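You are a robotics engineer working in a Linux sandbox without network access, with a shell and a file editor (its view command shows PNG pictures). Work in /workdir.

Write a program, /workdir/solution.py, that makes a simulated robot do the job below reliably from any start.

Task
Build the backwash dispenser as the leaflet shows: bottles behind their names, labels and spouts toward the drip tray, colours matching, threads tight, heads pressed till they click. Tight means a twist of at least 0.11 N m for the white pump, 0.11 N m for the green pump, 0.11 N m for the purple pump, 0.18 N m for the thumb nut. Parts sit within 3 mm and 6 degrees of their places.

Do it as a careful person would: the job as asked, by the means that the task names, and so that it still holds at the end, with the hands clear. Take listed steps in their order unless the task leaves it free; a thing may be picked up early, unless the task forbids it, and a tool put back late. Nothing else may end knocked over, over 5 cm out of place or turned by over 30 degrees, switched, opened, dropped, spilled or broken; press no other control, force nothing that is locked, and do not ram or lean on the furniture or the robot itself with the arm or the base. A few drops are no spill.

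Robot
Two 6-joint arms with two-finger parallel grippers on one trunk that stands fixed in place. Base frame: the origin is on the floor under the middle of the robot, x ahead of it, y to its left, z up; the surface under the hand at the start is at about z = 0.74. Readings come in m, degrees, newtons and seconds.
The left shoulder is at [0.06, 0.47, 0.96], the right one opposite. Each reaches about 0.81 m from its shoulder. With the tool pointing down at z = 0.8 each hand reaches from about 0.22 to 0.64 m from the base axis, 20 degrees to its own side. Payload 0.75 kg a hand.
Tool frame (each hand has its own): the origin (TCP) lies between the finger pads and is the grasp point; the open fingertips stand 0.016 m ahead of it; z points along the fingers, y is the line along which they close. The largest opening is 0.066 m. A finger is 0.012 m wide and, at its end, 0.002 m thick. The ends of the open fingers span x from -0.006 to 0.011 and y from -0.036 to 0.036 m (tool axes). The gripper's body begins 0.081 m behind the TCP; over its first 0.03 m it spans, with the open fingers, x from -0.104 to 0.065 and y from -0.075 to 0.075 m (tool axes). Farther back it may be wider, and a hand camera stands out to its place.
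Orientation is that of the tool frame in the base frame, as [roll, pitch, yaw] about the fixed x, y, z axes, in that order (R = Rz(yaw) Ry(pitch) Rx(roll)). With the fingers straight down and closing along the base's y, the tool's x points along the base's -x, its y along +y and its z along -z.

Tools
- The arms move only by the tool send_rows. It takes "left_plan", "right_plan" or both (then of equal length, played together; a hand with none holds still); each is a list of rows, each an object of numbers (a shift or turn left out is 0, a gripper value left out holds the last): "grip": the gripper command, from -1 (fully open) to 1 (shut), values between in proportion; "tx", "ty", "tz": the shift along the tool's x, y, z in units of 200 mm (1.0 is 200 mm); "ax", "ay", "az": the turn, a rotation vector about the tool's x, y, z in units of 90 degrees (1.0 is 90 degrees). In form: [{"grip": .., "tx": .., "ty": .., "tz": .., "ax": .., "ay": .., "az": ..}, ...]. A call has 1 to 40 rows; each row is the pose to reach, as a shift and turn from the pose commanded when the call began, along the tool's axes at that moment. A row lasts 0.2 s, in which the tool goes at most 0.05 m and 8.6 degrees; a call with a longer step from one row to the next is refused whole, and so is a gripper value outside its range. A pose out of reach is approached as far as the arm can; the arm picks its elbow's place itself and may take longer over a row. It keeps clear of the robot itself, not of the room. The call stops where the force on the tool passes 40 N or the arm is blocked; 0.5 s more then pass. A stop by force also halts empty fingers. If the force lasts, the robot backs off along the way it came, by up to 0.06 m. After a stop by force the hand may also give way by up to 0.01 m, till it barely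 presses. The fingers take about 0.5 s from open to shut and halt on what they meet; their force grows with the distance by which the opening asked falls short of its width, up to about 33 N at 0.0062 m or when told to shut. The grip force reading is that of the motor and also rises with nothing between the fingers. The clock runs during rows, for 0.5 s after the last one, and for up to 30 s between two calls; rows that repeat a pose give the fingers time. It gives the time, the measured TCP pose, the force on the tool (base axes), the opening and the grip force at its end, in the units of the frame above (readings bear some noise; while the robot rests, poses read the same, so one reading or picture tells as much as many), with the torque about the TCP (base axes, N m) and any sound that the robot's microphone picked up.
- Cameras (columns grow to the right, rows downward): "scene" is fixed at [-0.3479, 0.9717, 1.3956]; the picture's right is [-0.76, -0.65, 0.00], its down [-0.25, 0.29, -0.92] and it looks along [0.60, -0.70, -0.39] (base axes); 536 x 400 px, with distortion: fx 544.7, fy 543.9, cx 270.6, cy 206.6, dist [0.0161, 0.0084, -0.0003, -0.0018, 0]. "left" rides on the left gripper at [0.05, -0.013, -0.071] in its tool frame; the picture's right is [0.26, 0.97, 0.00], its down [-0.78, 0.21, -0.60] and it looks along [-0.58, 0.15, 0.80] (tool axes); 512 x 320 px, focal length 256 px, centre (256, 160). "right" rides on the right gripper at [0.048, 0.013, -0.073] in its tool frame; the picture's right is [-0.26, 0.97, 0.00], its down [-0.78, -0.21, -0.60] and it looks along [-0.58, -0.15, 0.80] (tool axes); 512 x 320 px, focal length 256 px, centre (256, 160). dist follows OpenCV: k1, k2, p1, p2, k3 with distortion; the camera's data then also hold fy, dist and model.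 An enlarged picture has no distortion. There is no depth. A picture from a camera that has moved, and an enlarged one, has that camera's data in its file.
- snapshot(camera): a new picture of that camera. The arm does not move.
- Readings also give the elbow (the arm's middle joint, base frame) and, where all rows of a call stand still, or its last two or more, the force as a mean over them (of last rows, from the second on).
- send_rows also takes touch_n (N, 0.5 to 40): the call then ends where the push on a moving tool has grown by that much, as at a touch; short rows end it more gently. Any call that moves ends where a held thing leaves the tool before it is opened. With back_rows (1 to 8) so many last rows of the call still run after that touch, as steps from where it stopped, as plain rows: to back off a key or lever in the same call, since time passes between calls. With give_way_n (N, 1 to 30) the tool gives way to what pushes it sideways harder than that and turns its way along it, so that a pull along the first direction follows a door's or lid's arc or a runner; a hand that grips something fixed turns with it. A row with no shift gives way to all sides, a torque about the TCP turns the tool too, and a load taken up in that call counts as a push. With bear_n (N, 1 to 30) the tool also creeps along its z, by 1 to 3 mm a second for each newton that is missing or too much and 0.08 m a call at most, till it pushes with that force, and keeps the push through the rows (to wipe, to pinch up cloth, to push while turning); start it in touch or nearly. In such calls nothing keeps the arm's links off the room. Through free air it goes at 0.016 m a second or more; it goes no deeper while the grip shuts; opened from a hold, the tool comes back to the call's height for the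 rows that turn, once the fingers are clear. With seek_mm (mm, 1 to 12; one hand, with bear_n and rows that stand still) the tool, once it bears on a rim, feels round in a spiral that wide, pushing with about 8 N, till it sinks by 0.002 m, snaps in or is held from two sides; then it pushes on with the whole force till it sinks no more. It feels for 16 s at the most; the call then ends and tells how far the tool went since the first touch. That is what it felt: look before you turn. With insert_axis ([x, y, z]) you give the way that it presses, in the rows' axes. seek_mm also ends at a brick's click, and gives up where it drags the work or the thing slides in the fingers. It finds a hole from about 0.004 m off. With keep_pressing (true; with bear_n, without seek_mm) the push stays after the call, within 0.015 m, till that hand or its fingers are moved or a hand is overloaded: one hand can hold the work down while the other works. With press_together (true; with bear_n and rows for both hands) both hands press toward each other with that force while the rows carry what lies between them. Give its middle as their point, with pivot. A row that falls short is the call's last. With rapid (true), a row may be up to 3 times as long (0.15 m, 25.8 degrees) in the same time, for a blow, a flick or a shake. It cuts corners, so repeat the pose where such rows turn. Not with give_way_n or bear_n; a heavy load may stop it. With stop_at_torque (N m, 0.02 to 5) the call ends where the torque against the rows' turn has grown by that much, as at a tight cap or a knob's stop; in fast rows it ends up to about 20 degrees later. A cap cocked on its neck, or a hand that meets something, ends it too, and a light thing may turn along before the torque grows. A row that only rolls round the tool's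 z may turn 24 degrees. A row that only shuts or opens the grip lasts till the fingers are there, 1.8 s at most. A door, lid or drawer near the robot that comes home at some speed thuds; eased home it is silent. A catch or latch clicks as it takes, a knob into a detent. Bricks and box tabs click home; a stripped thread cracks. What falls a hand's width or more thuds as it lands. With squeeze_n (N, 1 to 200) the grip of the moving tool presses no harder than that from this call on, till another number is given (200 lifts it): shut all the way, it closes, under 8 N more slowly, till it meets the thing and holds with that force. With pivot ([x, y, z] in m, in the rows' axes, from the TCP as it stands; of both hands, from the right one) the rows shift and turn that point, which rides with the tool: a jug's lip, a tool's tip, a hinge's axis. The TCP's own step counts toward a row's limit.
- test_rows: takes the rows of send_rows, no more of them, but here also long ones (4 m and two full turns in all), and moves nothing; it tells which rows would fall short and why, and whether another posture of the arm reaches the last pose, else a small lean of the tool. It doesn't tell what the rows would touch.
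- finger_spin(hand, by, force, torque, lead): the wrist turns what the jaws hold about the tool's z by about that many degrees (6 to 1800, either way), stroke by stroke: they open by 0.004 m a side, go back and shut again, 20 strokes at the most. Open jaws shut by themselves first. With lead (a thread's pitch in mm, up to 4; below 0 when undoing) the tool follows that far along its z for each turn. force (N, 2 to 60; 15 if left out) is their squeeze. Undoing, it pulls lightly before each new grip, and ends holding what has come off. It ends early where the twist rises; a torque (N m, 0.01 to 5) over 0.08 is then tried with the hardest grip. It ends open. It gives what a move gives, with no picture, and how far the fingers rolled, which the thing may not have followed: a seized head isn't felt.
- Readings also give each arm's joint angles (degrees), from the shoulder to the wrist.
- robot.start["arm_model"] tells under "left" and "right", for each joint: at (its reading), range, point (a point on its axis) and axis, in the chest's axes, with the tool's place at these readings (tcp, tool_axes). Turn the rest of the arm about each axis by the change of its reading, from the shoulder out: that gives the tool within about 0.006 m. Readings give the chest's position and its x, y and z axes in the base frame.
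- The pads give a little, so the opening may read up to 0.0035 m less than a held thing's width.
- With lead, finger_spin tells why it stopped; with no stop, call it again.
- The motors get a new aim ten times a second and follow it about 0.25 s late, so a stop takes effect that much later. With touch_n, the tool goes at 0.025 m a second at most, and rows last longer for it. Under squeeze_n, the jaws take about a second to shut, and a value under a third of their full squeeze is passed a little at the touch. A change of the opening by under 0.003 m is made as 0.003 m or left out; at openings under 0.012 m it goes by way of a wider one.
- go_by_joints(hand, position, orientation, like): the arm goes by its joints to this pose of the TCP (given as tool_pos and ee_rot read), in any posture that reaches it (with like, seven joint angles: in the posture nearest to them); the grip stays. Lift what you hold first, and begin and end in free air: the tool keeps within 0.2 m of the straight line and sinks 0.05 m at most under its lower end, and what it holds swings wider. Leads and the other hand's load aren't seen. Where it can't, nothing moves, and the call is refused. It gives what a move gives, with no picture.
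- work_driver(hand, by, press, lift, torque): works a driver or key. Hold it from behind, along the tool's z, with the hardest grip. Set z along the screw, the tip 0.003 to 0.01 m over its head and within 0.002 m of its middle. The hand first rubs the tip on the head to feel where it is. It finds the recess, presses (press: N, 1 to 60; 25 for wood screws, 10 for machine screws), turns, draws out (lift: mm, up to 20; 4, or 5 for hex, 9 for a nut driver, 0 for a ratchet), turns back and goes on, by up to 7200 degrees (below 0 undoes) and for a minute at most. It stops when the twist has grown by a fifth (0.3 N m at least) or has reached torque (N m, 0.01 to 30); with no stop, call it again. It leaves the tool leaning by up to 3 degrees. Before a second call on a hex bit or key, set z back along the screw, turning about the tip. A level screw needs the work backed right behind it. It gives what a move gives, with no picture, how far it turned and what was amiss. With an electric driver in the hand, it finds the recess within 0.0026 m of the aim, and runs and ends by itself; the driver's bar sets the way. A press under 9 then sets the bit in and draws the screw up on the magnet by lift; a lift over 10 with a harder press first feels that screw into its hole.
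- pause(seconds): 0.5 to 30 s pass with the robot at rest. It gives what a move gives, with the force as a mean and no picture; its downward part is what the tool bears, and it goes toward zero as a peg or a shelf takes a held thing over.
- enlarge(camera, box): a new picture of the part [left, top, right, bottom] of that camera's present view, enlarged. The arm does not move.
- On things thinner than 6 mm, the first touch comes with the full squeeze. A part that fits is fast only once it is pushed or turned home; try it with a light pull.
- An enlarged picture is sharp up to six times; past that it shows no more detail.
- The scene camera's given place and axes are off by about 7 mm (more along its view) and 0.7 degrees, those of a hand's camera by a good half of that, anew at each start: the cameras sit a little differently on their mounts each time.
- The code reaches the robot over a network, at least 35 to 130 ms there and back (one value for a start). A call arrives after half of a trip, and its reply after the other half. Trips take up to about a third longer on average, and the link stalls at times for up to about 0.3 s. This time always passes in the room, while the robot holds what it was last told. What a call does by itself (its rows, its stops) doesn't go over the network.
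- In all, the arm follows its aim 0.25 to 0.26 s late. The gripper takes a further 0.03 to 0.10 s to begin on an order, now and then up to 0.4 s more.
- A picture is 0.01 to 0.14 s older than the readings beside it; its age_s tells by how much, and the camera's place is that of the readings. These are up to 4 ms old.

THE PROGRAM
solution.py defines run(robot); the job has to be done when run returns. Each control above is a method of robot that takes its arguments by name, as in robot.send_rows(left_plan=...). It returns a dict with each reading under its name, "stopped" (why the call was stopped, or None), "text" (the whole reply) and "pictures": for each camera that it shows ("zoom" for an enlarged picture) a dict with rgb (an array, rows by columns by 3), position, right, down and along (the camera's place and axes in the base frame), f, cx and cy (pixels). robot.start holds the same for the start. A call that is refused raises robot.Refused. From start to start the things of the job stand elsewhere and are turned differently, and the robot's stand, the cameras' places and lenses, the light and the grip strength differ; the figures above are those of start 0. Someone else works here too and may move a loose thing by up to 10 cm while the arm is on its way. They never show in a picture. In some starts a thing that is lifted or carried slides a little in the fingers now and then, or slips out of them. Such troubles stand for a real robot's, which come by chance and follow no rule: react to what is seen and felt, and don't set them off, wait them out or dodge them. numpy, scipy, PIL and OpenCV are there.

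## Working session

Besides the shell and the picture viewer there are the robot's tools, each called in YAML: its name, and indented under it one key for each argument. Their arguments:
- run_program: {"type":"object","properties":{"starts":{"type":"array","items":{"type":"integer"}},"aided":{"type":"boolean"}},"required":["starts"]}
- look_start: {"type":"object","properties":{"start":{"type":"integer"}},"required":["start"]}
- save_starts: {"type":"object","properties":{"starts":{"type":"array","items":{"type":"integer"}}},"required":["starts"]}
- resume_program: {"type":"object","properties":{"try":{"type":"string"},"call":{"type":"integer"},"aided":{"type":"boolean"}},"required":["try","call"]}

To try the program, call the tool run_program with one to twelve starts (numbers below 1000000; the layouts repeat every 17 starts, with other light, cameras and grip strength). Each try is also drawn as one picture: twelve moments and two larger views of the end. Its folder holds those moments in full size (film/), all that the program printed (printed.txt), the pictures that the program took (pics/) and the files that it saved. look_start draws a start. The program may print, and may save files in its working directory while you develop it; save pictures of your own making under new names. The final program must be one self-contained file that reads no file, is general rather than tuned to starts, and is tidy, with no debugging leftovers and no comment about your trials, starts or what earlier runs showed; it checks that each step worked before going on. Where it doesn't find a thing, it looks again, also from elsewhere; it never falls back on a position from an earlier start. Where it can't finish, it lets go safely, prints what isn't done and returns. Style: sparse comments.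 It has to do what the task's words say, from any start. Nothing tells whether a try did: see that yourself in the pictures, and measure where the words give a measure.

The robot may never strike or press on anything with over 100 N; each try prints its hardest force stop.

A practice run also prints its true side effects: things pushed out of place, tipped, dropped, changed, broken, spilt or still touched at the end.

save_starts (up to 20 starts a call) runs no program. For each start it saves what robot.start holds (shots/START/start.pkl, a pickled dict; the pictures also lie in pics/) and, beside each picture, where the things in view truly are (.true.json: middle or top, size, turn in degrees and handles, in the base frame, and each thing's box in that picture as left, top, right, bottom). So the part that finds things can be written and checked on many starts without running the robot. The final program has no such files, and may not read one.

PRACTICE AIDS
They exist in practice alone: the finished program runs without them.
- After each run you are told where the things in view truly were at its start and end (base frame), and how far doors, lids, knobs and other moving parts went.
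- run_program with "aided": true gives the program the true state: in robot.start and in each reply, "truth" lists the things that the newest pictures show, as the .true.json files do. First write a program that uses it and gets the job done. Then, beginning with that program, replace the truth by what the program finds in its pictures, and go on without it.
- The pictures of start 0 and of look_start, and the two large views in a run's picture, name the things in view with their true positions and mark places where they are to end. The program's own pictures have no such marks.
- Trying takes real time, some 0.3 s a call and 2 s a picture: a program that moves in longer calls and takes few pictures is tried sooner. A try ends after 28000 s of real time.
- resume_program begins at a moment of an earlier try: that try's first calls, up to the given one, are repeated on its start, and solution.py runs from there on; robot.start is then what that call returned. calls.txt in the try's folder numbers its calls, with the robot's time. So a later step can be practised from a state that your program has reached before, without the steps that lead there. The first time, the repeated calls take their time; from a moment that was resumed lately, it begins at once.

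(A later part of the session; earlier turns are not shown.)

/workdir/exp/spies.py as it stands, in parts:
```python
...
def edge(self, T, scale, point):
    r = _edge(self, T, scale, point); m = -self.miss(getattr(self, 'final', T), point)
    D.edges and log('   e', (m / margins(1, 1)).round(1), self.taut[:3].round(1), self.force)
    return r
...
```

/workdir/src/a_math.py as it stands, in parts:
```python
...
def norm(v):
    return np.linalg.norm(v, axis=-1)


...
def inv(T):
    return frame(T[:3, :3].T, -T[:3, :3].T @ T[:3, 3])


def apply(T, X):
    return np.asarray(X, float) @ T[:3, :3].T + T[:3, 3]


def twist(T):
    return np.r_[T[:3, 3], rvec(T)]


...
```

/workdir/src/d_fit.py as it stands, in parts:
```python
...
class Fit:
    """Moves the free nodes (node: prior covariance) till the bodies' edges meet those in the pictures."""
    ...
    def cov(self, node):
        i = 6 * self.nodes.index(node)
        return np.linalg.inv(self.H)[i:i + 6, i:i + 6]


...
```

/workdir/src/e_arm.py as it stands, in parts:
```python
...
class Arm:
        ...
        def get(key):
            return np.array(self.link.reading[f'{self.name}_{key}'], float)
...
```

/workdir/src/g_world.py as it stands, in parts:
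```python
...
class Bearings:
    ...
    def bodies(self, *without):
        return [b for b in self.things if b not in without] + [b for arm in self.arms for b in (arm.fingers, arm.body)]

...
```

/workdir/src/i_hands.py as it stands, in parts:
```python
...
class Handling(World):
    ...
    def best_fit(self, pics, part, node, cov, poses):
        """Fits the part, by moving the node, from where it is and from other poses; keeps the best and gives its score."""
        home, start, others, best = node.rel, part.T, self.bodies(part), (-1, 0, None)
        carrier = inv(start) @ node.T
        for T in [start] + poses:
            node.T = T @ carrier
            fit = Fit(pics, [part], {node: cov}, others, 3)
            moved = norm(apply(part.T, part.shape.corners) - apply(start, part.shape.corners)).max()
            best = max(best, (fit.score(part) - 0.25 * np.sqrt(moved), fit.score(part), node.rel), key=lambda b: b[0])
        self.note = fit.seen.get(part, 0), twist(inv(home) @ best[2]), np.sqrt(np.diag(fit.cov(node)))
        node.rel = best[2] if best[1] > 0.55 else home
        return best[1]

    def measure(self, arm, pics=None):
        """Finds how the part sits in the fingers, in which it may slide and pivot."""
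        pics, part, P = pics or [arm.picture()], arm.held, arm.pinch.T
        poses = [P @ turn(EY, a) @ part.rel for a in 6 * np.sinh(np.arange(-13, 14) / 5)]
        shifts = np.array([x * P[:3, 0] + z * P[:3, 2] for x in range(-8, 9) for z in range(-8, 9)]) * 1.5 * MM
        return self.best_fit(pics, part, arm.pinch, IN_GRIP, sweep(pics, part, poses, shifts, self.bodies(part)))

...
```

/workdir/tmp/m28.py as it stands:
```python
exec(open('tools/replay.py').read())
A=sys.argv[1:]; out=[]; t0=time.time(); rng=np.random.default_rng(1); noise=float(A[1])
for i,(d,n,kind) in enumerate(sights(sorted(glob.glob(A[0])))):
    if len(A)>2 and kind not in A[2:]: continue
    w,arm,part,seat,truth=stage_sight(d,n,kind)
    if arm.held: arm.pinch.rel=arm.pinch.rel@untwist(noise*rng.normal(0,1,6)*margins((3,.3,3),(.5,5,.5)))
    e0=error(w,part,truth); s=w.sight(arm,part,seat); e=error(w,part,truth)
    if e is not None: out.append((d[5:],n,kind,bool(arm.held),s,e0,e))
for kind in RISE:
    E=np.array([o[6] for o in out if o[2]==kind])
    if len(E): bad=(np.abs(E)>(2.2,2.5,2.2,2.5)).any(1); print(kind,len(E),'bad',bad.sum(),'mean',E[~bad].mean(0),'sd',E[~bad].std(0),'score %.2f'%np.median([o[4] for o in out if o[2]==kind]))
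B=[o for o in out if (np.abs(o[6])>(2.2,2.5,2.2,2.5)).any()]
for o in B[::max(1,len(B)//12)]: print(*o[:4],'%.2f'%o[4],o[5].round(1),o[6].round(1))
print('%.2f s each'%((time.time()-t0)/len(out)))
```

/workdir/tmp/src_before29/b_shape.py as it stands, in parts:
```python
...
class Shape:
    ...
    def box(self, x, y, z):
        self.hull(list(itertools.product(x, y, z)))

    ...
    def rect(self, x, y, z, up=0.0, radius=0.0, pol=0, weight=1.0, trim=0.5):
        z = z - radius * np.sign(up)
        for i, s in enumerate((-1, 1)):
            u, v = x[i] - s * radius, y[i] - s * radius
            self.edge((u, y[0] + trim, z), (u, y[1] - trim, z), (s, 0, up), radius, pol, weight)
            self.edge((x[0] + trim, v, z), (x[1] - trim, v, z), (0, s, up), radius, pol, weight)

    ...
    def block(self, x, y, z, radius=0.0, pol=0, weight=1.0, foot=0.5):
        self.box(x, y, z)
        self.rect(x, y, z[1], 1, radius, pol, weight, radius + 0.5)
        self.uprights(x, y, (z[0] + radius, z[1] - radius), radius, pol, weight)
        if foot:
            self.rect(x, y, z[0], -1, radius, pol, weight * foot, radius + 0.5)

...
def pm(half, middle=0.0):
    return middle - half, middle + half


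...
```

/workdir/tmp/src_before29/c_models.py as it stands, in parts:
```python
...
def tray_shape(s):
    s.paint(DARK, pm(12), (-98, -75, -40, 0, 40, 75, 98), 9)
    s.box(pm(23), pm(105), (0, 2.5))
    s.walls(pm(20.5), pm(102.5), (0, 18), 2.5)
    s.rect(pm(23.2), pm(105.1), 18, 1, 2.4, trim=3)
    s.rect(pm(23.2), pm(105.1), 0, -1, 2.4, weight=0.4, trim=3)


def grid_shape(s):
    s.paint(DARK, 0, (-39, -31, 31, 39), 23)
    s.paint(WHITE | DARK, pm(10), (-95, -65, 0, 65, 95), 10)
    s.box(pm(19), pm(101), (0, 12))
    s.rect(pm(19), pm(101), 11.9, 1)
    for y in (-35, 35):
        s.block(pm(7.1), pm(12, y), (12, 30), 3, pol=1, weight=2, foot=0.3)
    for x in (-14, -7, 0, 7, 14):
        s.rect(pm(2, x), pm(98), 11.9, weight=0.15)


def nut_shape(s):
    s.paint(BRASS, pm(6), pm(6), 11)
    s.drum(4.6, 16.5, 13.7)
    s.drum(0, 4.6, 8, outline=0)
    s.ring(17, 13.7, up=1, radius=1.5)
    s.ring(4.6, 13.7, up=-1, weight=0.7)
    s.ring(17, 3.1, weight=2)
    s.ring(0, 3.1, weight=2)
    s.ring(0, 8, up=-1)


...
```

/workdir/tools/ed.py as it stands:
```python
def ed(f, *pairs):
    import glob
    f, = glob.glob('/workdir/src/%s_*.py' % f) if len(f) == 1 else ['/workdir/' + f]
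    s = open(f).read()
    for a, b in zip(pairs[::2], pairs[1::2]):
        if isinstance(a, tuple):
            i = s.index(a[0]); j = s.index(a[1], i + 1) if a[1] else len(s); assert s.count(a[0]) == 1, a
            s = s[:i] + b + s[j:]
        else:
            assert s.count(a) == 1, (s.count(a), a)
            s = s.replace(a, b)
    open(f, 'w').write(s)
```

```bash
cd /workdir && cat > tmp/p5.py <<'EOF'
from ed import ed
ed('c', """    s.rect(pm(23.2), pm(105.1), 18, 1, 2.4, trim=3)
    s.rect(pm(23.2), pm(105.1), 0, -1, 2.4, weight=0.4, trim=3)
""", """    s.rect(pm(23.2), pm(105.1), 18.3, 1, 2.7, trim=3)
    s.rect(pm(23.2), pm(105.1), 0, -1, 2.7, weight=0.4, trim=3)
    for k in (-1, 1):
        s.edge((k * 21.3, -100, 17.5), (k * 21.3, 100, 17.5), (-k, 0, 1), 0.8)
        s.edge((-18, k * 103.3, 17.5), (18, k * 103.3, 17.5), (0, -k, 1), 0.8)
""", ("    s.box(pm(19), pm(101), (0, 12))", "\n\ndef nut_shape"), """    s.box(pm(19), pm(101), (0, 14))
    s.rect(pm(19.1), pm(101), 14, 1)
    s.rect(pm(19.1), pm(101), 0, -1, 0.2, weight=0.5)
    for y in (-35, 35):
        s.block(pm(7.5), pm(12, y), (14, 30.3), 3.7, pol=1, weight=2, foot=0.3)
    for x in (-14, -7, 0, 7, 14):
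        s.rect(pm(2, x), pm(96.5), 14, pol=1, weight=0.15)
""", "(-95, -65, 0, 65, 95), 10)", "(-95, -65, 0, 65, 95), 12)")
ed('i', ("        home, start, others, best = node.rel", "    def measure("), """        home, start, others, found = node.rel, part.T, self.bodies(part), []
        carrier = inv(start) @ node.T
        for T in [start] + poses:
            node.T = T @ carrier
            fit = Fit(pics, [part], {node: cov}, others, 3)
            moved = norm(apply(part.T, part.shape.corners) - apply(start, part.shape.corners)).max()
            found.append((fit.score(part), fit.seen.get(part, 0), moved, node.rel))
        score, seen, _, best = max(found, key=lambda f: (f[0] - 0.5 - 0.25 * np.sqrt(f[2])) * np.sqrt(f[1]))
        self.note = seen, twist(inv(home) @ best), np.sqrt(np.diag(fit.cov(node)))
        node.rel = best if score > 0.55 else home
        return score

""")
EOF
PYTHONPATH=tools python tmp/p5.py; export OMP_NUM_THREADS=1 OPENBLAS_NUM_THREADS=1; (python tmp/m28.py 'runs/0[23][04]_start[356][15-9]' 0 > tmp/o1.txt &  python tmp/m28.py 'runs/0[23][04]_start[356][15-9]' 1 > tmp/o2.txt; wait); cat tmp/o1.txt tmp/o2.txt
```

```text
tray 64 bad 19 mean [-0.09 -0.06  0.48  0.24] sd [0.6  0.93 0.68 0.85] score 0.96
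grid 59 bad 13 mean [0.04 0.14 0.12 0.46] sd [0.38 0.48 0.65 1.01] score 0.84
bottle 53 bad 3 mean [-0.03  0.33  0.29  0.22] sd [0.69 0.64 0.51 0.4 ] score 0.91
bar 16 bad 0 mean [-0.36  0.19  0.24  0.22] sd [0.45 0.65 0.32 0.63] score 0.95
nut 24 bad 5 mean [0.39 0.29 0.37 0.58] sd [0.66 0.6  0.37 0.63] score 0.86
pump 42 bad 3 mean [-0.07  0.37 -0.31  0.23] sd [0.77 0.76 0.47 0.49] score 0.90
head 20 bad 1 mean [-0.75 -0.27  0.2   0.07] sd [0.41 0.43 0.36 0.73] score 0.91
020_start35 140 grid True 0.86 [ 0.6 -0.1  0.7  0.4] [ 0.5 -0.7  0.4  3.3]
024_start35 50 tray True 0.96 [ 0.4 -1.1  0.8 -0.7] [ 0.6 -3.3  0.8 -0.7]
024_start35 102 grid True 0.82 [ 1.2 -0.5  2.2  0.6] [ 0.4 -0.6  0.7  3.2]
024_start39 175 bottle True 0.78 [ 0.8 -0.3  0.5 -0.6] [-2.3  2.1  0.   1. ]
024_start39 324 nut True 0.91 [ 2.4 -0.8  0.4  0.1] [-3.3  1.3  0.2 -0. ]
024_start39 359 nut False 0.86 [-3.2  2.   0.3  1.3] [-3.8  1.   0.1  0.9]
024_start39 585 pump True 0.91 [-0.2  1.6 -1.3  0.2] [ 1.   1.8 -0.4  3.9]
030_start51 257 grid True 0.72 [-0.1  0.6  6.3 -5.1] [ 0.2 -0.4  1.  -2.9]
030_start51 395 grid True 0.81 [0.5 0.7 3.7 1.3] [0.4 0.8 2.7 7.8]
030_start56 578 nut True 0.84 [-1.4  1.3 -2.6 -0.9] [-1.9  1.4 -2.8  1.1]
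030_start61 197 tray True 0.93 [  1.  -13.    0.   -1.9] [ 0.2 -2.8  1.1 -0.1]
030_start61 250 tray True 0.87 [  3.8 -10.4   6.5  -1.5] [ 3.2 -3.7 -2.6  1.4]
030_start61 281 tray True 0.83 [  5.7 -10.7   9.   -6.9] [ 4.6 -0.5 -2.  -1.6]
030_start61 321 tray True 0.89 [  5.9 -11.9   8.1  -8. ] [ 4.7 -2.5 -2.3 -1.4]
030_start61 348 tray True 0.83 [  6.2 -11.3   9.1  -6.8] [ 5.2 -3.1 -3.3 -2. ]
0.69 s each
tray 64 bad 26 mean [ 0.04 -0.01  0.29  0.32] sd [0.65 1.14 0.67 0.91] score 0.95
grid 59 bad 14 mean [0.05 0.13 0.11 0.5 ] sd [0.35 0.46 0.5  0.93] score 0.83
bottle 53 bad 3 mean [-0.06  0.35  0.28  0.24] sd [0.7  0.64 0.53 0.38] score 0.91
bar 16 bad 0 mean [-0.36  0.19  0.24  0.22] sd [0.45 0.65 0.32 0.63] score 0.96
nut 24 bad 5 mean [0.42 0.27 0.36 0.63] sd [0.67 0.6  0.38 0.53] score 0.86
pump 42 bad 3 mean [-0.07  0.37 -0.3   0.23] sd [0.77 0.75 0.45 0.48] score 0.90
head 20 bad 1 mean [-0.75 -0.27  0.2   0.07] sd [0.41 0.43 0.36 0.77] score 0.91
020_start35 55 tray True 0.93 [-0.   2.8  0.3  0.2] [-0.1  0.7 -0.5  3.1]
020_start35 219 grid True 0.83 [ 3.8  0.7  3.2 -2.8] [-0.3  0.9 -1.2 -3.2]
024_start35 57 tray False 0.99 [-0.1 -3.1  2.1  2.1] [ 0.3 -3.2  0.6  0.8]
024_start37 36 tray True 0.91 [-0.4 -2.1 -0.2  3. ] [ 0.8  2.  -8.1 10.3]
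024_start39 175 bottle True 0.77 [-3.2  2.  -0.7  5.3] [-2.2  2.1 -0.1  0.9]
024_start39 328 nut True 0.92 [-0.3 -0.4  2.9  1.7] [-3.4  1.8  0.  -0. ]
024_start39 558 pump True 0.82 [ 7.8  1.8 -5.4  9.9] [-5.7  1.3 -0.1  3.4]
030_start51 234 grid True 0.70 [-6.4  0.   1.1  0.8] [-6.7 -0.8 -0.1 -6. ]
030_start56 199 tray True 0.92 [ 1.3  2.2 -2.4 -0.2] [ 0.5  2.9 -0.3  1.4]
030_start56 1483 head False 0.89 [-0.7  0.1  0.4  0.5] [-2.4 -1.1  1.4  0.5]
030_start61 250 tray True 0.82 [ 4.4 -8.  11.7 10.6] [ 3.1 -2.7 -1.6  0.3]
030_start61 299 tray True 0.82 [  4.7 -10.2   4.8  -1.6] [ 4.6 -0.5 -2.4 -2.5]
030_start61 343 tray True 0.82 [  6.9 -13.1  10.7  -6. ] [ 5.7 -3.4 -3.8 -1.7]
0.70 s each
```

```bash
cd /workdir && wc -l src/*.py exp/*.py && cat tools/build.sh
```

```text
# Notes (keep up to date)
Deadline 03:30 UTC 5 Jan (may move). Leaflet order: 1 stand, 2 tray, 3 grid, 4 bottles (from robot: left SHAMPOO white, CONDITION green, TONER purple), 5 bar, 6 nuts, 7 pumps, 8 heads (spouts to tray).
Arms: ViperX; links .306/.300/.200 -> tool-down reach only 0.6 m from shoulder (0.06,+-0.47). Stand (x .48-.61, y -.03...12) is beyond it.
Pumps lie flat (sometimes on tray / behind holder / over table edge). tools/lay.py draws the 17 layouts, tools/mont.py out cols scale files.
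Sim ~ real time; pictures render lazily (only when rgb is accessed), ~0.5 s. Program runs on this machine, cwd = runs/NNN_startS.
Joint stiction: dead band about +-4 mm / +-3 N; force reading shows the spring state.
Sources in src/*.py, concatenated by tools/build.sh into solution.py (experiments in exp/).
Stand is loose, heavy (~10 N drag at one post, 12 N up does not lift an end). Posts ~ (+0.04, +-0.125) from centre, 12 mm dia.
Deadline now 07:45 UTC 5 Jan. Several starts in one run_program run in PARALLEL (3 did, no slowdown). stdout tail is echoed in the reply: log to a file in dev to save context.
runs/005_start{2,5,9}/p*.pkl = close-up pictures (dict rgb,position,right,down,along,f,cx,cy,truth,read) for measuring geometry. src/base0.py = throw-away experiment lib (fk/ik verified).
   128 src/a_math.py
   167 src/b_shape.py
   101 src/base0.py
   184 src/c_models.py
   304 src/d_fit.py
   290 src/e_arm.py
   268 src/f_plan.py
   166 src/g_world.py
   264 src/h_find.py
   204 src/i_hands.py
   166 src/j_clear.py
   166 src/k_fit.py
   162 src/l_job.py
    92 exp/dev.py
    20 exp/e1.py
     7 exp/e10.py
    31 exp/e11.py
     7 exp/e12.py
    17 exp/e13.py
    15 exp/e14.py
    14 exp/e15.py
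    42 exp/e2.py
    18 exp/e3.py
    33 exp/e4.py
    31 exp/e5.py
    21 exp/e6.py
    17 exp/e7.py
    20 exp/e8.py
    10 exp/e9.py
    18 exp/full.py
    36 exp/spies.py
  3019 total
#!/bin/bash
# build.sh            -> final solution.py
# build.sh x.py ...   -> sources + dev harness + experiment files
cd /workdir
if [ $# = 0 ]; then cat src/[a-z]_*.py > solution.py; else cat src/[a-z]_*.py exp/dev.py "$@" > solution.py; fi
python -c "import ast;ast.parse(open('solution.py').read())" && wc -l solution.py
```

```bash
cd /workdir && cat src/a_math.py src/b_shape.py src/c_models.py
```

```text
"""Builds the backwash dispenser with two arms, guided by the hand cameras."""
import functools
import itertools

import cv2
import numpy as np
from scipy import ndimage
from scipy.optimize import least_squares
from scipy.spatial import ConvexHull
from scipy.spatial.transform import Rotation

MM = 0.001
DEG = np.pi / 180
TABLE = 0.74
EX, EY, EZ = np.eye(3)


# ---------------------------------------------------------------- poses

def rot(v):
    return cv2.Rodrigues(np.asarray(v, float))[0]


def rvec(R):
    v = np.array([R[2, 1] - R[1, 2], R[0, 2] - R[2, 0], R[1, 0] - R[0, 1]]) / 2
    s, c = np.sqrt(v @ v), (R[0, 0] + R[1, 1] + R[2, 2] - 1) / 2
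    if s < 1e-6:
        return v if c > 0 else Rotation.from_matrix(R[:3, :3]).as_rotvec()
    return v * np.arctan2(s, c) / s


def norm(v):
    return np.linalg.norm(v, axis=-1)


def unit(v):
    v = np.asarray(v, float)
    return v / (norm(v)[..., None] + 1e-12)


def frame(R=None, p=(0, 0, 0)):
    T = np.eye(4)
    if R is not None:
        T[:3, :3] = R[:3, :3]
    T[:3, 3] = p
    return T


def shift(x=0.0, y=0.0, z=0.0):
    return frame(None, (x, y, z))


def turn(axis, degrees):
    return frame(rot(np.asarray(axis, float) * degrees * DEG))


def flat(x, y, z, yaw):
    return frame(turn(EZ, yaw), (x, y, z))


def inv(T):
    return frame(T[:3, :3].T, -T[:3, :3].T @ T[:3, 3])


def apply(T, X):
    return np.asarray(X, float) @ T[:3, :3].T + T[:3, 3]


def twist(T):
    return np.r_[T[:3, 3], rvec(T)]


def untwist(d):
    return frame(rot(d[3:]), d[:3])


def wrap(a, period=360):
    return (a + period / 2) % period - period / 2


def heading(v):
    return np.arctan2(v[1], v[0]) / DEG


def yaw_of(T):
    return heading(T[:2, 0])


def angle(a, b):
    return np.arccos(np.clip(unit(a) @ unit(b), -1, 1)) / DEG


def align(a, b):
    """The smallest rotation that takes direction a to b."""
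    axis = np.cross(a, b)
    if norm(axis) < 1e-9:
        axis = np.cross(a, EX if abs(unit(a)[0]) < 0.9 else EY)
    return turn(unit(axis), angle(a, b))


def about(point, T):
    return shift(*point) @ T @ shift(*-np.asarray(point))


def between(A, B, s):
    R = A[:3, :3] @ rot(s * rvec(A[:3, :3].T @ B[:3, :3]))
    return frame(R, A[:3, 3] + s * (B[:3, 3] - A[:3, 3]))


def steps(A, B, mm, degrees):
    d = twist(inv(A) @ B)
    n = int(max(norm(d[:3]) / (mm * MM), norm(d[3:]) / (degrees * DEG))) + 1
    return [between(A, B, k / n) for k in range(1, n)] + [B]


def margins(mm, degrees):
    return np.r_[np.ones(3) * mm * MM, np.ones(3) * degrees * DEG]


def spread(mm, degrees):
    """A pose covariance from standard deviations."""
    return np.diag(margins(mm, degrees) ** 2)


def reframe(T):
    """Maps a small motion given in the axes of T to the axes that T is given in."""
    return np.kron(np.eye(2), T[:3, :3])


# ---------------------------------------------------------------- shapes

OWN, WHITE, GREEN, PURPLE, BRASS, WOOD, AMBER, DARK, BARE = 0, 1, 2, 4, 8, 16, 32, 64, 128
TINTS = dict(white=WHITE, green=GREEN, purple=PURPLE)


class Shape:
    """Convex solids (to hide and to hit), edges (to fit) and coloured spots (to recognise), given in mm.

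    An edge has an outer side, a rounding radius and a polarity (1: brighter outside).
    """

    def __init__(self):
        self.hulls, self.rows, self.spots, self.tints = [], [], np.zeros((0, 3)), np.zeros(0, int)

    def paint(self, tint, x, y, z):
        X = np.array(list(itertools.product(*map(np.atleast_1d, (x, y, z))))) * MM
        self.spots, self.tints = np.r_[self.spots, X], np.r_[self.tints, [tint] * len(X)]

    def hull(self, points):
        self.hulls.append(np.array(points, float) * MM)

    def box(self, x, y, z):
        self.hull(list(itertools.product(x, y, z)))

    def rod(self, a, b, ra, rb=None, outline=1.0, pol=0):
        rb = ra if rb is None else rb
        a, b = np.array(a, float), np.array(b, float)
        t = np.arange(12) * np.pi / 6
        rim = apply(align(EZ, b - a), np.c_[np.cos(t), np.sin(t), 0 * t])
        self.hull(np.r_[a + ra * rim, b + rb * rim])
        for side in (1, -1) if outline else ():
            self.edge(a, b, (0, 0, 0), (side * ra, side * rb), pol, outline)

    def drum(self, z0, z1, r0, r1=None, at=(0, 0), **kw):
        self.rod((*at, z0), (*at, z1), r0, r1, **kw)

    def curve(self, points, tangents, out, radius, pol, weight):
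        n = len(points)
        one = np.ones((n, 1))
        self.rows.append(np.c_[points * MM, unit(tangents) * one, out * one, radius * MM * np.ones(n),
                               pol * one, weight * one, np.arange(n) - n // 2, len(self.rows) * one])

    def count(self, length):
        return max(2, int(length + 0.5))

    def edge(self, a, b, out, radius=0.0, pol=0, weight=1.0):
        a, b = np.array(a, float), np.array(b, float)
        n = self.count(norm(b - a))
        s = (np.arange(n) + 0.5) / n
        self.curve(a + s[:, None] * (b - a), b - a, np.array(out), np.interp(s, (0, 1), np.ones(2) * radius),
                   pol, weight)

    def ring(self, z, r, at=(0, 0), up=0.0, radius=0.0, pol=0, weight=1.0):
        n = self.count(2 * np.pi * r)
        t = np.arange(n) * 2 * np.pi / n
        out = np.c_[np.cos(t), np.sin(t), 0 * t]
        self.curve((r - radius) * out + (*at, z - radius * np.sign(up)), np.cross(EZ, out), out + up * EZ,
                   radius, pol, weight)

    def rect(self, x, y, z, up=0.0, radius=0.0, pol=0, weight=1.0, trim=0.5):
        z = z - radius * np.sign(up)
        for i, s in enumerate((-1, 1)):
            u, v = x[i] - s * radius, y[i] - s * radius
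            self.edge((u, y[0] + trim, z), (u, y[1] - trim, z), (s, 0, up), radius, pol, weight)
            self.edge((x[0] + trim, v, z), (x[1] - trim, v, z), (0, s, up), radius, pol, weight)

    def uprights(self, x, y, z, radius=0.0, pol=0, weight=1.0):
        for (u, a), (v, b) in itertools.product(zip(x, (-1, 1)), zip(y, (-1, 1))):
            u, v = u - a * radius, v - b * radius
            self.edge((u, v, z[0]), (u, v, z[1]), (a, b, 0), radius, pol, weight)

    def block(self, x, y, z, radius=0.0, pol=0, weight=1.0, foot=0.5):
        self.box(x, y, z)
        self.rect(x, y, z[1], 1, radius, pol, weight, radius + 0.5)
        self.uprights(x, y, (z[0] + radius, z[1] - radius), radius, pol, weight)
        if foot:
            self.rect(x, y, z[0], -1, radius, pol, weight * foot, radius + 0.5)

    def walls(self, x, y, z, thick, bevel=0.0):
        X, Y = (x[0] - thick, x[1] + thick), (y[0] - thick, y[1] + thick)
        heights = (z[0], z[1] - bevel, *z)
        for i in (0, 1):
            self.hull([(u, v, w) for v in Y for u, w in zip((x[i], x[i], X[i], X[i]), heights)])
            self.hull([(u, v, w) for u in X for v, w in zip((y[i], y[i], Y[i], Y[i]), heights)])
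        return X, Y

    def done(self):
        planes = [np.unique(ConvexHull(h).equations.round(6), axis=0) for h in self.hulls]
        self.planes = np.vstack(planes).astype(np.float32)
        self.starts = np.cumsum([0] + [len(p) for p in planes[:-1]])
        self.corners = np.vstack(self.hulls)
        self.lo, self.hi = self.corners.min(0), self.corners.max(0)
        self.middle = (self.lo + self.hi) / 2
        self.radius = norm(self.corners - self.middle).max()
        self.edges = np.vstack(self.rows) if self.rows else np.zeros((0, 14))
        return self

    def points(self):
        step, out = np.clip(self.radius / 12, 4 * MM, 20 * MM), []
        for hull in self.hulls:
            X = []
            for a, b, c in hull[ConvexHull(hull).simplices]:
                n = int(2 * norm(np.array([a - b, b - c, c - a])).max() / step) + 1
                i, j = np.tril_indices(n + 1)
                X.append(a + np.outer(i / n, b - a) + np.outer(j / n, c - b))
            X = np.vstack(X)
            X = X[np.argsort(-norm((X - hull.mean(0)) / np.ptp(hull, axis=0)))]
            out.append(X[np.unique(np.round(X / step), axis=0, return_index=True)[1]])
        return np.vstack(out)

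    def distance(self, X):
        """A lower bound on each point's distance to the shape; negative inside."""
        d = X.astype(np.float32) @ self.planes[:, :3].T + self.planes[:, 3]
        return np.maximum.reduceat(d, self.starts, axis=1).min(1)

    def hides(self, eye, X, grow):
        """Whether the shape, grown by some length, lies between the eye and each point."""
        a = self.planes[:, :3] @ eye.astype(np.float32) + self.planes[:, 3] - np.float32(grow)
        b = (X - eye).astype(np.float32) @ self.planes[:, :3].T + np.float32(1e-12)
        t = -a / b
        enter = np.maximum.reduceat(np.where(b < 0, t, 0), self.starts, axis=1)
        leave = np.minimum.reduceat(np.where(b > 0, t, 1), self.starts, axis=1)
        return (np.maximum(enter, 0) < np.minimum(leave, 1)).any(1)


def pm(half, middle=0.0):
    return middle - half, middle + half


class Node:
    """A pose relative to a parent, with a shape if it is a body."""

    def __init__(self, rel, parent=None, shape=None, eye=None):
        self.rel, self.parent, self.shape, self.colour = rel, parent, shape, None
        self.eye = eye      # a camera that the body carries, and hides nothing from

    @property
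    def T(self):
        return self.rel if self.parent is None else self.parent.T @ self.rel

    @T.setter
    def T(self, T):
        self.rel = T if self.parent is None else inv(self.parent.T) @ T

    @property
    def p(self):
        return self.T[:3, 3]

    @property
    def middle(self):
        return apply(self.T, self.shape.middle)

    @property
    def tints(self):
        return np.where(self.shape.tints == OWN, TINTS.get(self.colour, 0), self.shape.tints)

    def attach(self, parent):
        T = self.T
        self.parent = parent
        self.T = T

    def chain(self):
        return [self] + (self.parent.chain() if self.parent else [])



# ---------------------------------------------------------------- the parts and the hand (mm)
# The stand's x points away from the robot, its y to the left. Labels and spouts face -x.

PLATE, ROW, PITCH, POST, TRAY_X = 12.0, 36.0, 70.0, 128.0, -24.0
BAR_Z, STUD_TOP, NECK_TOP = 108.0, 128.0, 136.0


def built(build, *args):
    s = Shape()
    build(s, *args)
    return s.done()


def stand_shape(s):
    s.block(pm(75.85), pm(145.7), (3.7, PLATE), 1.1, pol=1)
    pockets = [(TRAY_X, 0, 23.8, 106.8, 18.3)]
    for y in (-PITCH, 0, PITCH):
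        s.rect((-72.3, -55.65), pm(31.4, y), 12.6, pol=-1)
        pockets.append((ROW, y, 27.65, 27.65, 21.2))
    for x, y, width, length, z in pockets:
        s.rect(pm(width, x), pm(length, y), z - 2.6, weight=0.25)
        s.rect(*s.walls(pm(width, x), pm(length, y), (PLATE, z), 2, 2.6), z, weight=0.25)
    for y in (-POST, POST):
        s.drum(PLATE, BAR_Z, 6.3, at=(ROW, y))
        s.ring(BAR_Z, 6.3, (ROW, y), 1)
        s.drum(BAR_Z, STUD_TOP - 1.5, 2.95, at=(ROW, y))
        s.ring(STUD_TOP, 2.6, (ROW, y), 1, 1.5)


def bottle_shape(s, label):
    s.paint(AMBER, (-14, 0, 14), (-14, 0, 14), 90)
    s.hull([(a * x, b * y, z) for a in (-1, 1) for b in (-1, 1) for w, z in ((26, 0), (26, 92), (22, 96))
            for x, y in ((w, w - 4), (w - 4, w))])
    s.uprights(pm(26.05), pm(26.05), (3, 92), 8.8)
    s.rect(pm(26), pm(26), 0, -1, 3.2, trim=6)
    s.rect(pm(26), pm(26), 94.2, 1, 3.2, trim=6)
    s.drum(96, 124, 12.3)
    s.ring(124, 12.3, up=1)
    s.ring(124, 8.8, pol=1)
    for k, z in ((-1, 17.5), (1, 77.8)) if label else ():
        s.edge((-26, k * 18.3, 17.5), (-26, k * 18.3, 77.8), (0, k, 0), pol=-1)
        s.edge((-26, -18, z), (-26, 18, z), (0, 0, k), pol=-1)


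def bar_shape(s):
    s.paint(WHITE, pm(11), (-138, -115, -95, -35, 35, 95, 115, 138), 7)
    s.block(pm(21), pm(144), (0, 8))
    for y, r in ((-PITCH, 13.3), (0, 13.3), (PITCH, 13.3), (-POST, 3.4), (POST, 3.4)):
        s.ring(8, r, (0, y))


def tray_shape(s):
    s.paint(DARK, pm(12), (-98, -75, -40, 0, 40, 75, 98), 9)
    s.box(pm(23), pm(105), (0, 2.5))
    s.walls(pm(20.5), pm(102.5), (0, 18), 2.5)
    s.rect(pm(23.2), pm(105.1), 18.3, 1, 2.7, trim=3)
    s.rect(pm(23.2), pm(105.1), 0, -1, 2.7, weight=0.4, trim=3)
    for k in (-1, 1):
        s.edge((k * 21.3, -100, 17.5), (k * 21.3, 100, 17.5), (-k, 0, 1), 0.8)
        s.edge((-18, k * 103.3, 17.5), (18, k * 103.3, 17.5), (0, -k, 1), 0.8)


def grid_shape(s):
    s.paint(DARK, 0, (-39, -31, 31, 39), 23)
    s.paint(WHITE | DARK, pm(10), (-95, -65, 0, 65, 95), 12)
    s.box(pm(19), pm(101), (0, 14))
    s.rect(pm(19.1), pm(101), 14, 1)
    s.rect(pm(19.1), pm(101), 0, -1, 0.2, weight=0.5)
    for y in (-35, 35):
        s.block(pm(7.5), pm(12, y), (14, 30.3), 3.7, pol=1, weight=2, foot=0.3)
    for x in (-14, -7, 0, 7, 14):
        s.rect(pm(2, x), pm(96.5), 14, pol=1, weight=0.15)


def nut_shape(s):
    s.paint(BRASS, pm(6), pm(6), 11)
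    s.drum(4.6, 16.5, 13.7)
    s.drum(0, 4.6, 8, outline=0)
    s.ring(17, 13.7, up=1, radius=1.5)
    s.ring(4.6, 13.7, up=-1, weight=0.7)
    s.ring(17, 3.1, weight=2)
    s.ring(0, 3.1, weight=2)
    s.ring(0, 8, up=-1)


def head_shape(s):
    s.paint(OWN, pm(5), pm(5), 12)
    s.paint(OWN, (-20, -26, -32, -37), 0, 15)
    s.drum(14, 19, 12.8)
    s.drum(0, 14, 10.9)
    s.ring(19, 12.8, up=1, radius=1.4)
    s.ring(14, 12.8, up=-1, weight=0.4)
    s.ring(0, 10.9, up=-1)
    s.rod((-12.5, 0, 15.1), (-39, 0, 15.1), 3.05)
    s.rod((-39, 0, 15.1), (-44.5, 0, 11.5), 3.05)


def pump_shape(s):
    s.paint(OWN, pm(7), pm(7), 11)
    s.paint(WHITE, 0, 0, (-15, -25, -55, -80))
    s.drum(0, 19, 16.7)
    s.ring(19.4, 16.7, up=1, radius=1.1)
    s.ring(0, 16.7, up=-1)
    s.drum(19.4, 29.3, 6.8)
    s.ring(29.3, 6.8, up=1)
    s.drum(29.3, 39.7, 4.1)
    s.ring(40.1, 4.1, up=1, radius=0.7)
    s.drum(-24, 0, 7.55)
    s.drum(-36, -24, 2.7, 7.55)
    s.drum(-98, -36, 2.7)
    s.ring(-99, 2.7, up=-1, radius=1.5)


def holder_shape(s):
    s.paint(WOOD, pm(11), pm(31), 109)
    s.paint(WOOD, 0, pm(91), (35, 80))
    s.block(pm(35), pm(95), (0, 9.3), weight=0.6)
    s.block(pm(21.8), pm(94.3), (105.2, 113))
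    for y in (pm(3.7, -90.6), pm(3.7, 90.6)):
        s.box(pm(21.8), y, (9.3, 105.2))
        s.uprights(pm(21.8), y, (9.3, 105.2))
    for y in (-62, 0, 62):
        s.ring(113, 8.3, (0, y))


def rest_shape(s):
    s.box(pm(8), pm(105), (0, 12))
    for y in (-99, 99):
        s.box(pm(30), pm(6, y), (0, 14))


def leaflet_shape(s):
    s.paint(WHITE, 8, (-190, -15, 20, 190), 14)
    s.hull([(x, y, z) for y in pm(210) for x, z in ((0, 0), (193, 0), (153, 265))])
    up = apply(turn(EY, -60), EX)
    for across, along, pol in ((pm(210), (0, 306), -1), ((-168, -35), (12, 79), 1)):
        for k, y, v in zip((-1, 1), across, along):
            s.edge(y * EY + along[0] * up, y * EY + along[1] * up, k * EY, pol=pol)
            s.edge(across[0] * EY + v * up, across[1] * EY + v * up, k * up, pol=pol)


@functools.lru_cache
def finger_shape(gap, grow=0.0):
    s = Shape()
    for k in (1, -1):
        def slab(x, y, z):
            return [(u + a, k * (gap / 2 + v + b), z) for u, a in zip(x, pm(grow)) for v, b in zip(y, pm(grow))]
        tip, root = slab((-0.7, 9.1), (0, 2.1), 15.6 + grow), slab((-20.9, 20.3), (5.6, 26.4), -40)
        s.hull(tip + root)
        s.hull(root + slab((-28, 28), (5.6, 28), -50) + slab((-22, 22), (5.6, 26), -73))
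        s.edge(tip[0], tip[2], (0, -k, 1), pol=1, weight=2)
        s.edge(tip[0], root[0], (-1, -k, 0), pol=1)
        s.edge(tip[3], root[3], (1, k, 0), pol=1)
    return s.done()


@functools.lru_cache
def hand_shape(gap, side):
    """The hand, with its body a little too large; without a gap, the body alone."""
    s = Shape()
    s.hulls = [] if gap is None else list(finger_shape(gap).hulls)
    s.box(pm(23), pm(77), (-103, -73))
    s.hull([(x, y, z) for y in pm(24) for x, z in ((-30, -150), (-30, -103), (-97, -84), (-107, -100), (-107, -140))])
    s.hull([(x, y, z) for y in pm(14, -14 * side) for x, z in ((20, -78), (51, -67), (67, -79), (57, -94), (20, -94))])
    s.box(pm(35), pm(36), (-235, -100))
    return s.done()


SHAPES = dict(stand=built(stand_shape), tray=built(tray_shape), grid=built(grid_shape), bar=built(bar_shape),
              bottle=built(bottle_shape, False), labelled=built(bottle_shape, True), nut=built(nut_shape),
              pump=built(pump_shape), head=built(head_shape), holder=built(holder_shape),
              names=built(Shape.box, (-72, -56), pm(102), (12, 12.6)), rest=built(rest_shape), leaflet=built(leaflet_shape))


class Part(Node):
    def __init__(self, kind, T, colour=None):
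        super().__init__(T, None, SHAPES[kind])
        self.kind, self.colour = kind, colour
        self.faces = {0, 1, 2, 3}       # where a bottle's label may be

    def __repr__(self):
        return f'{self.colour} {self.kind}' if self.colour else self.kind
```

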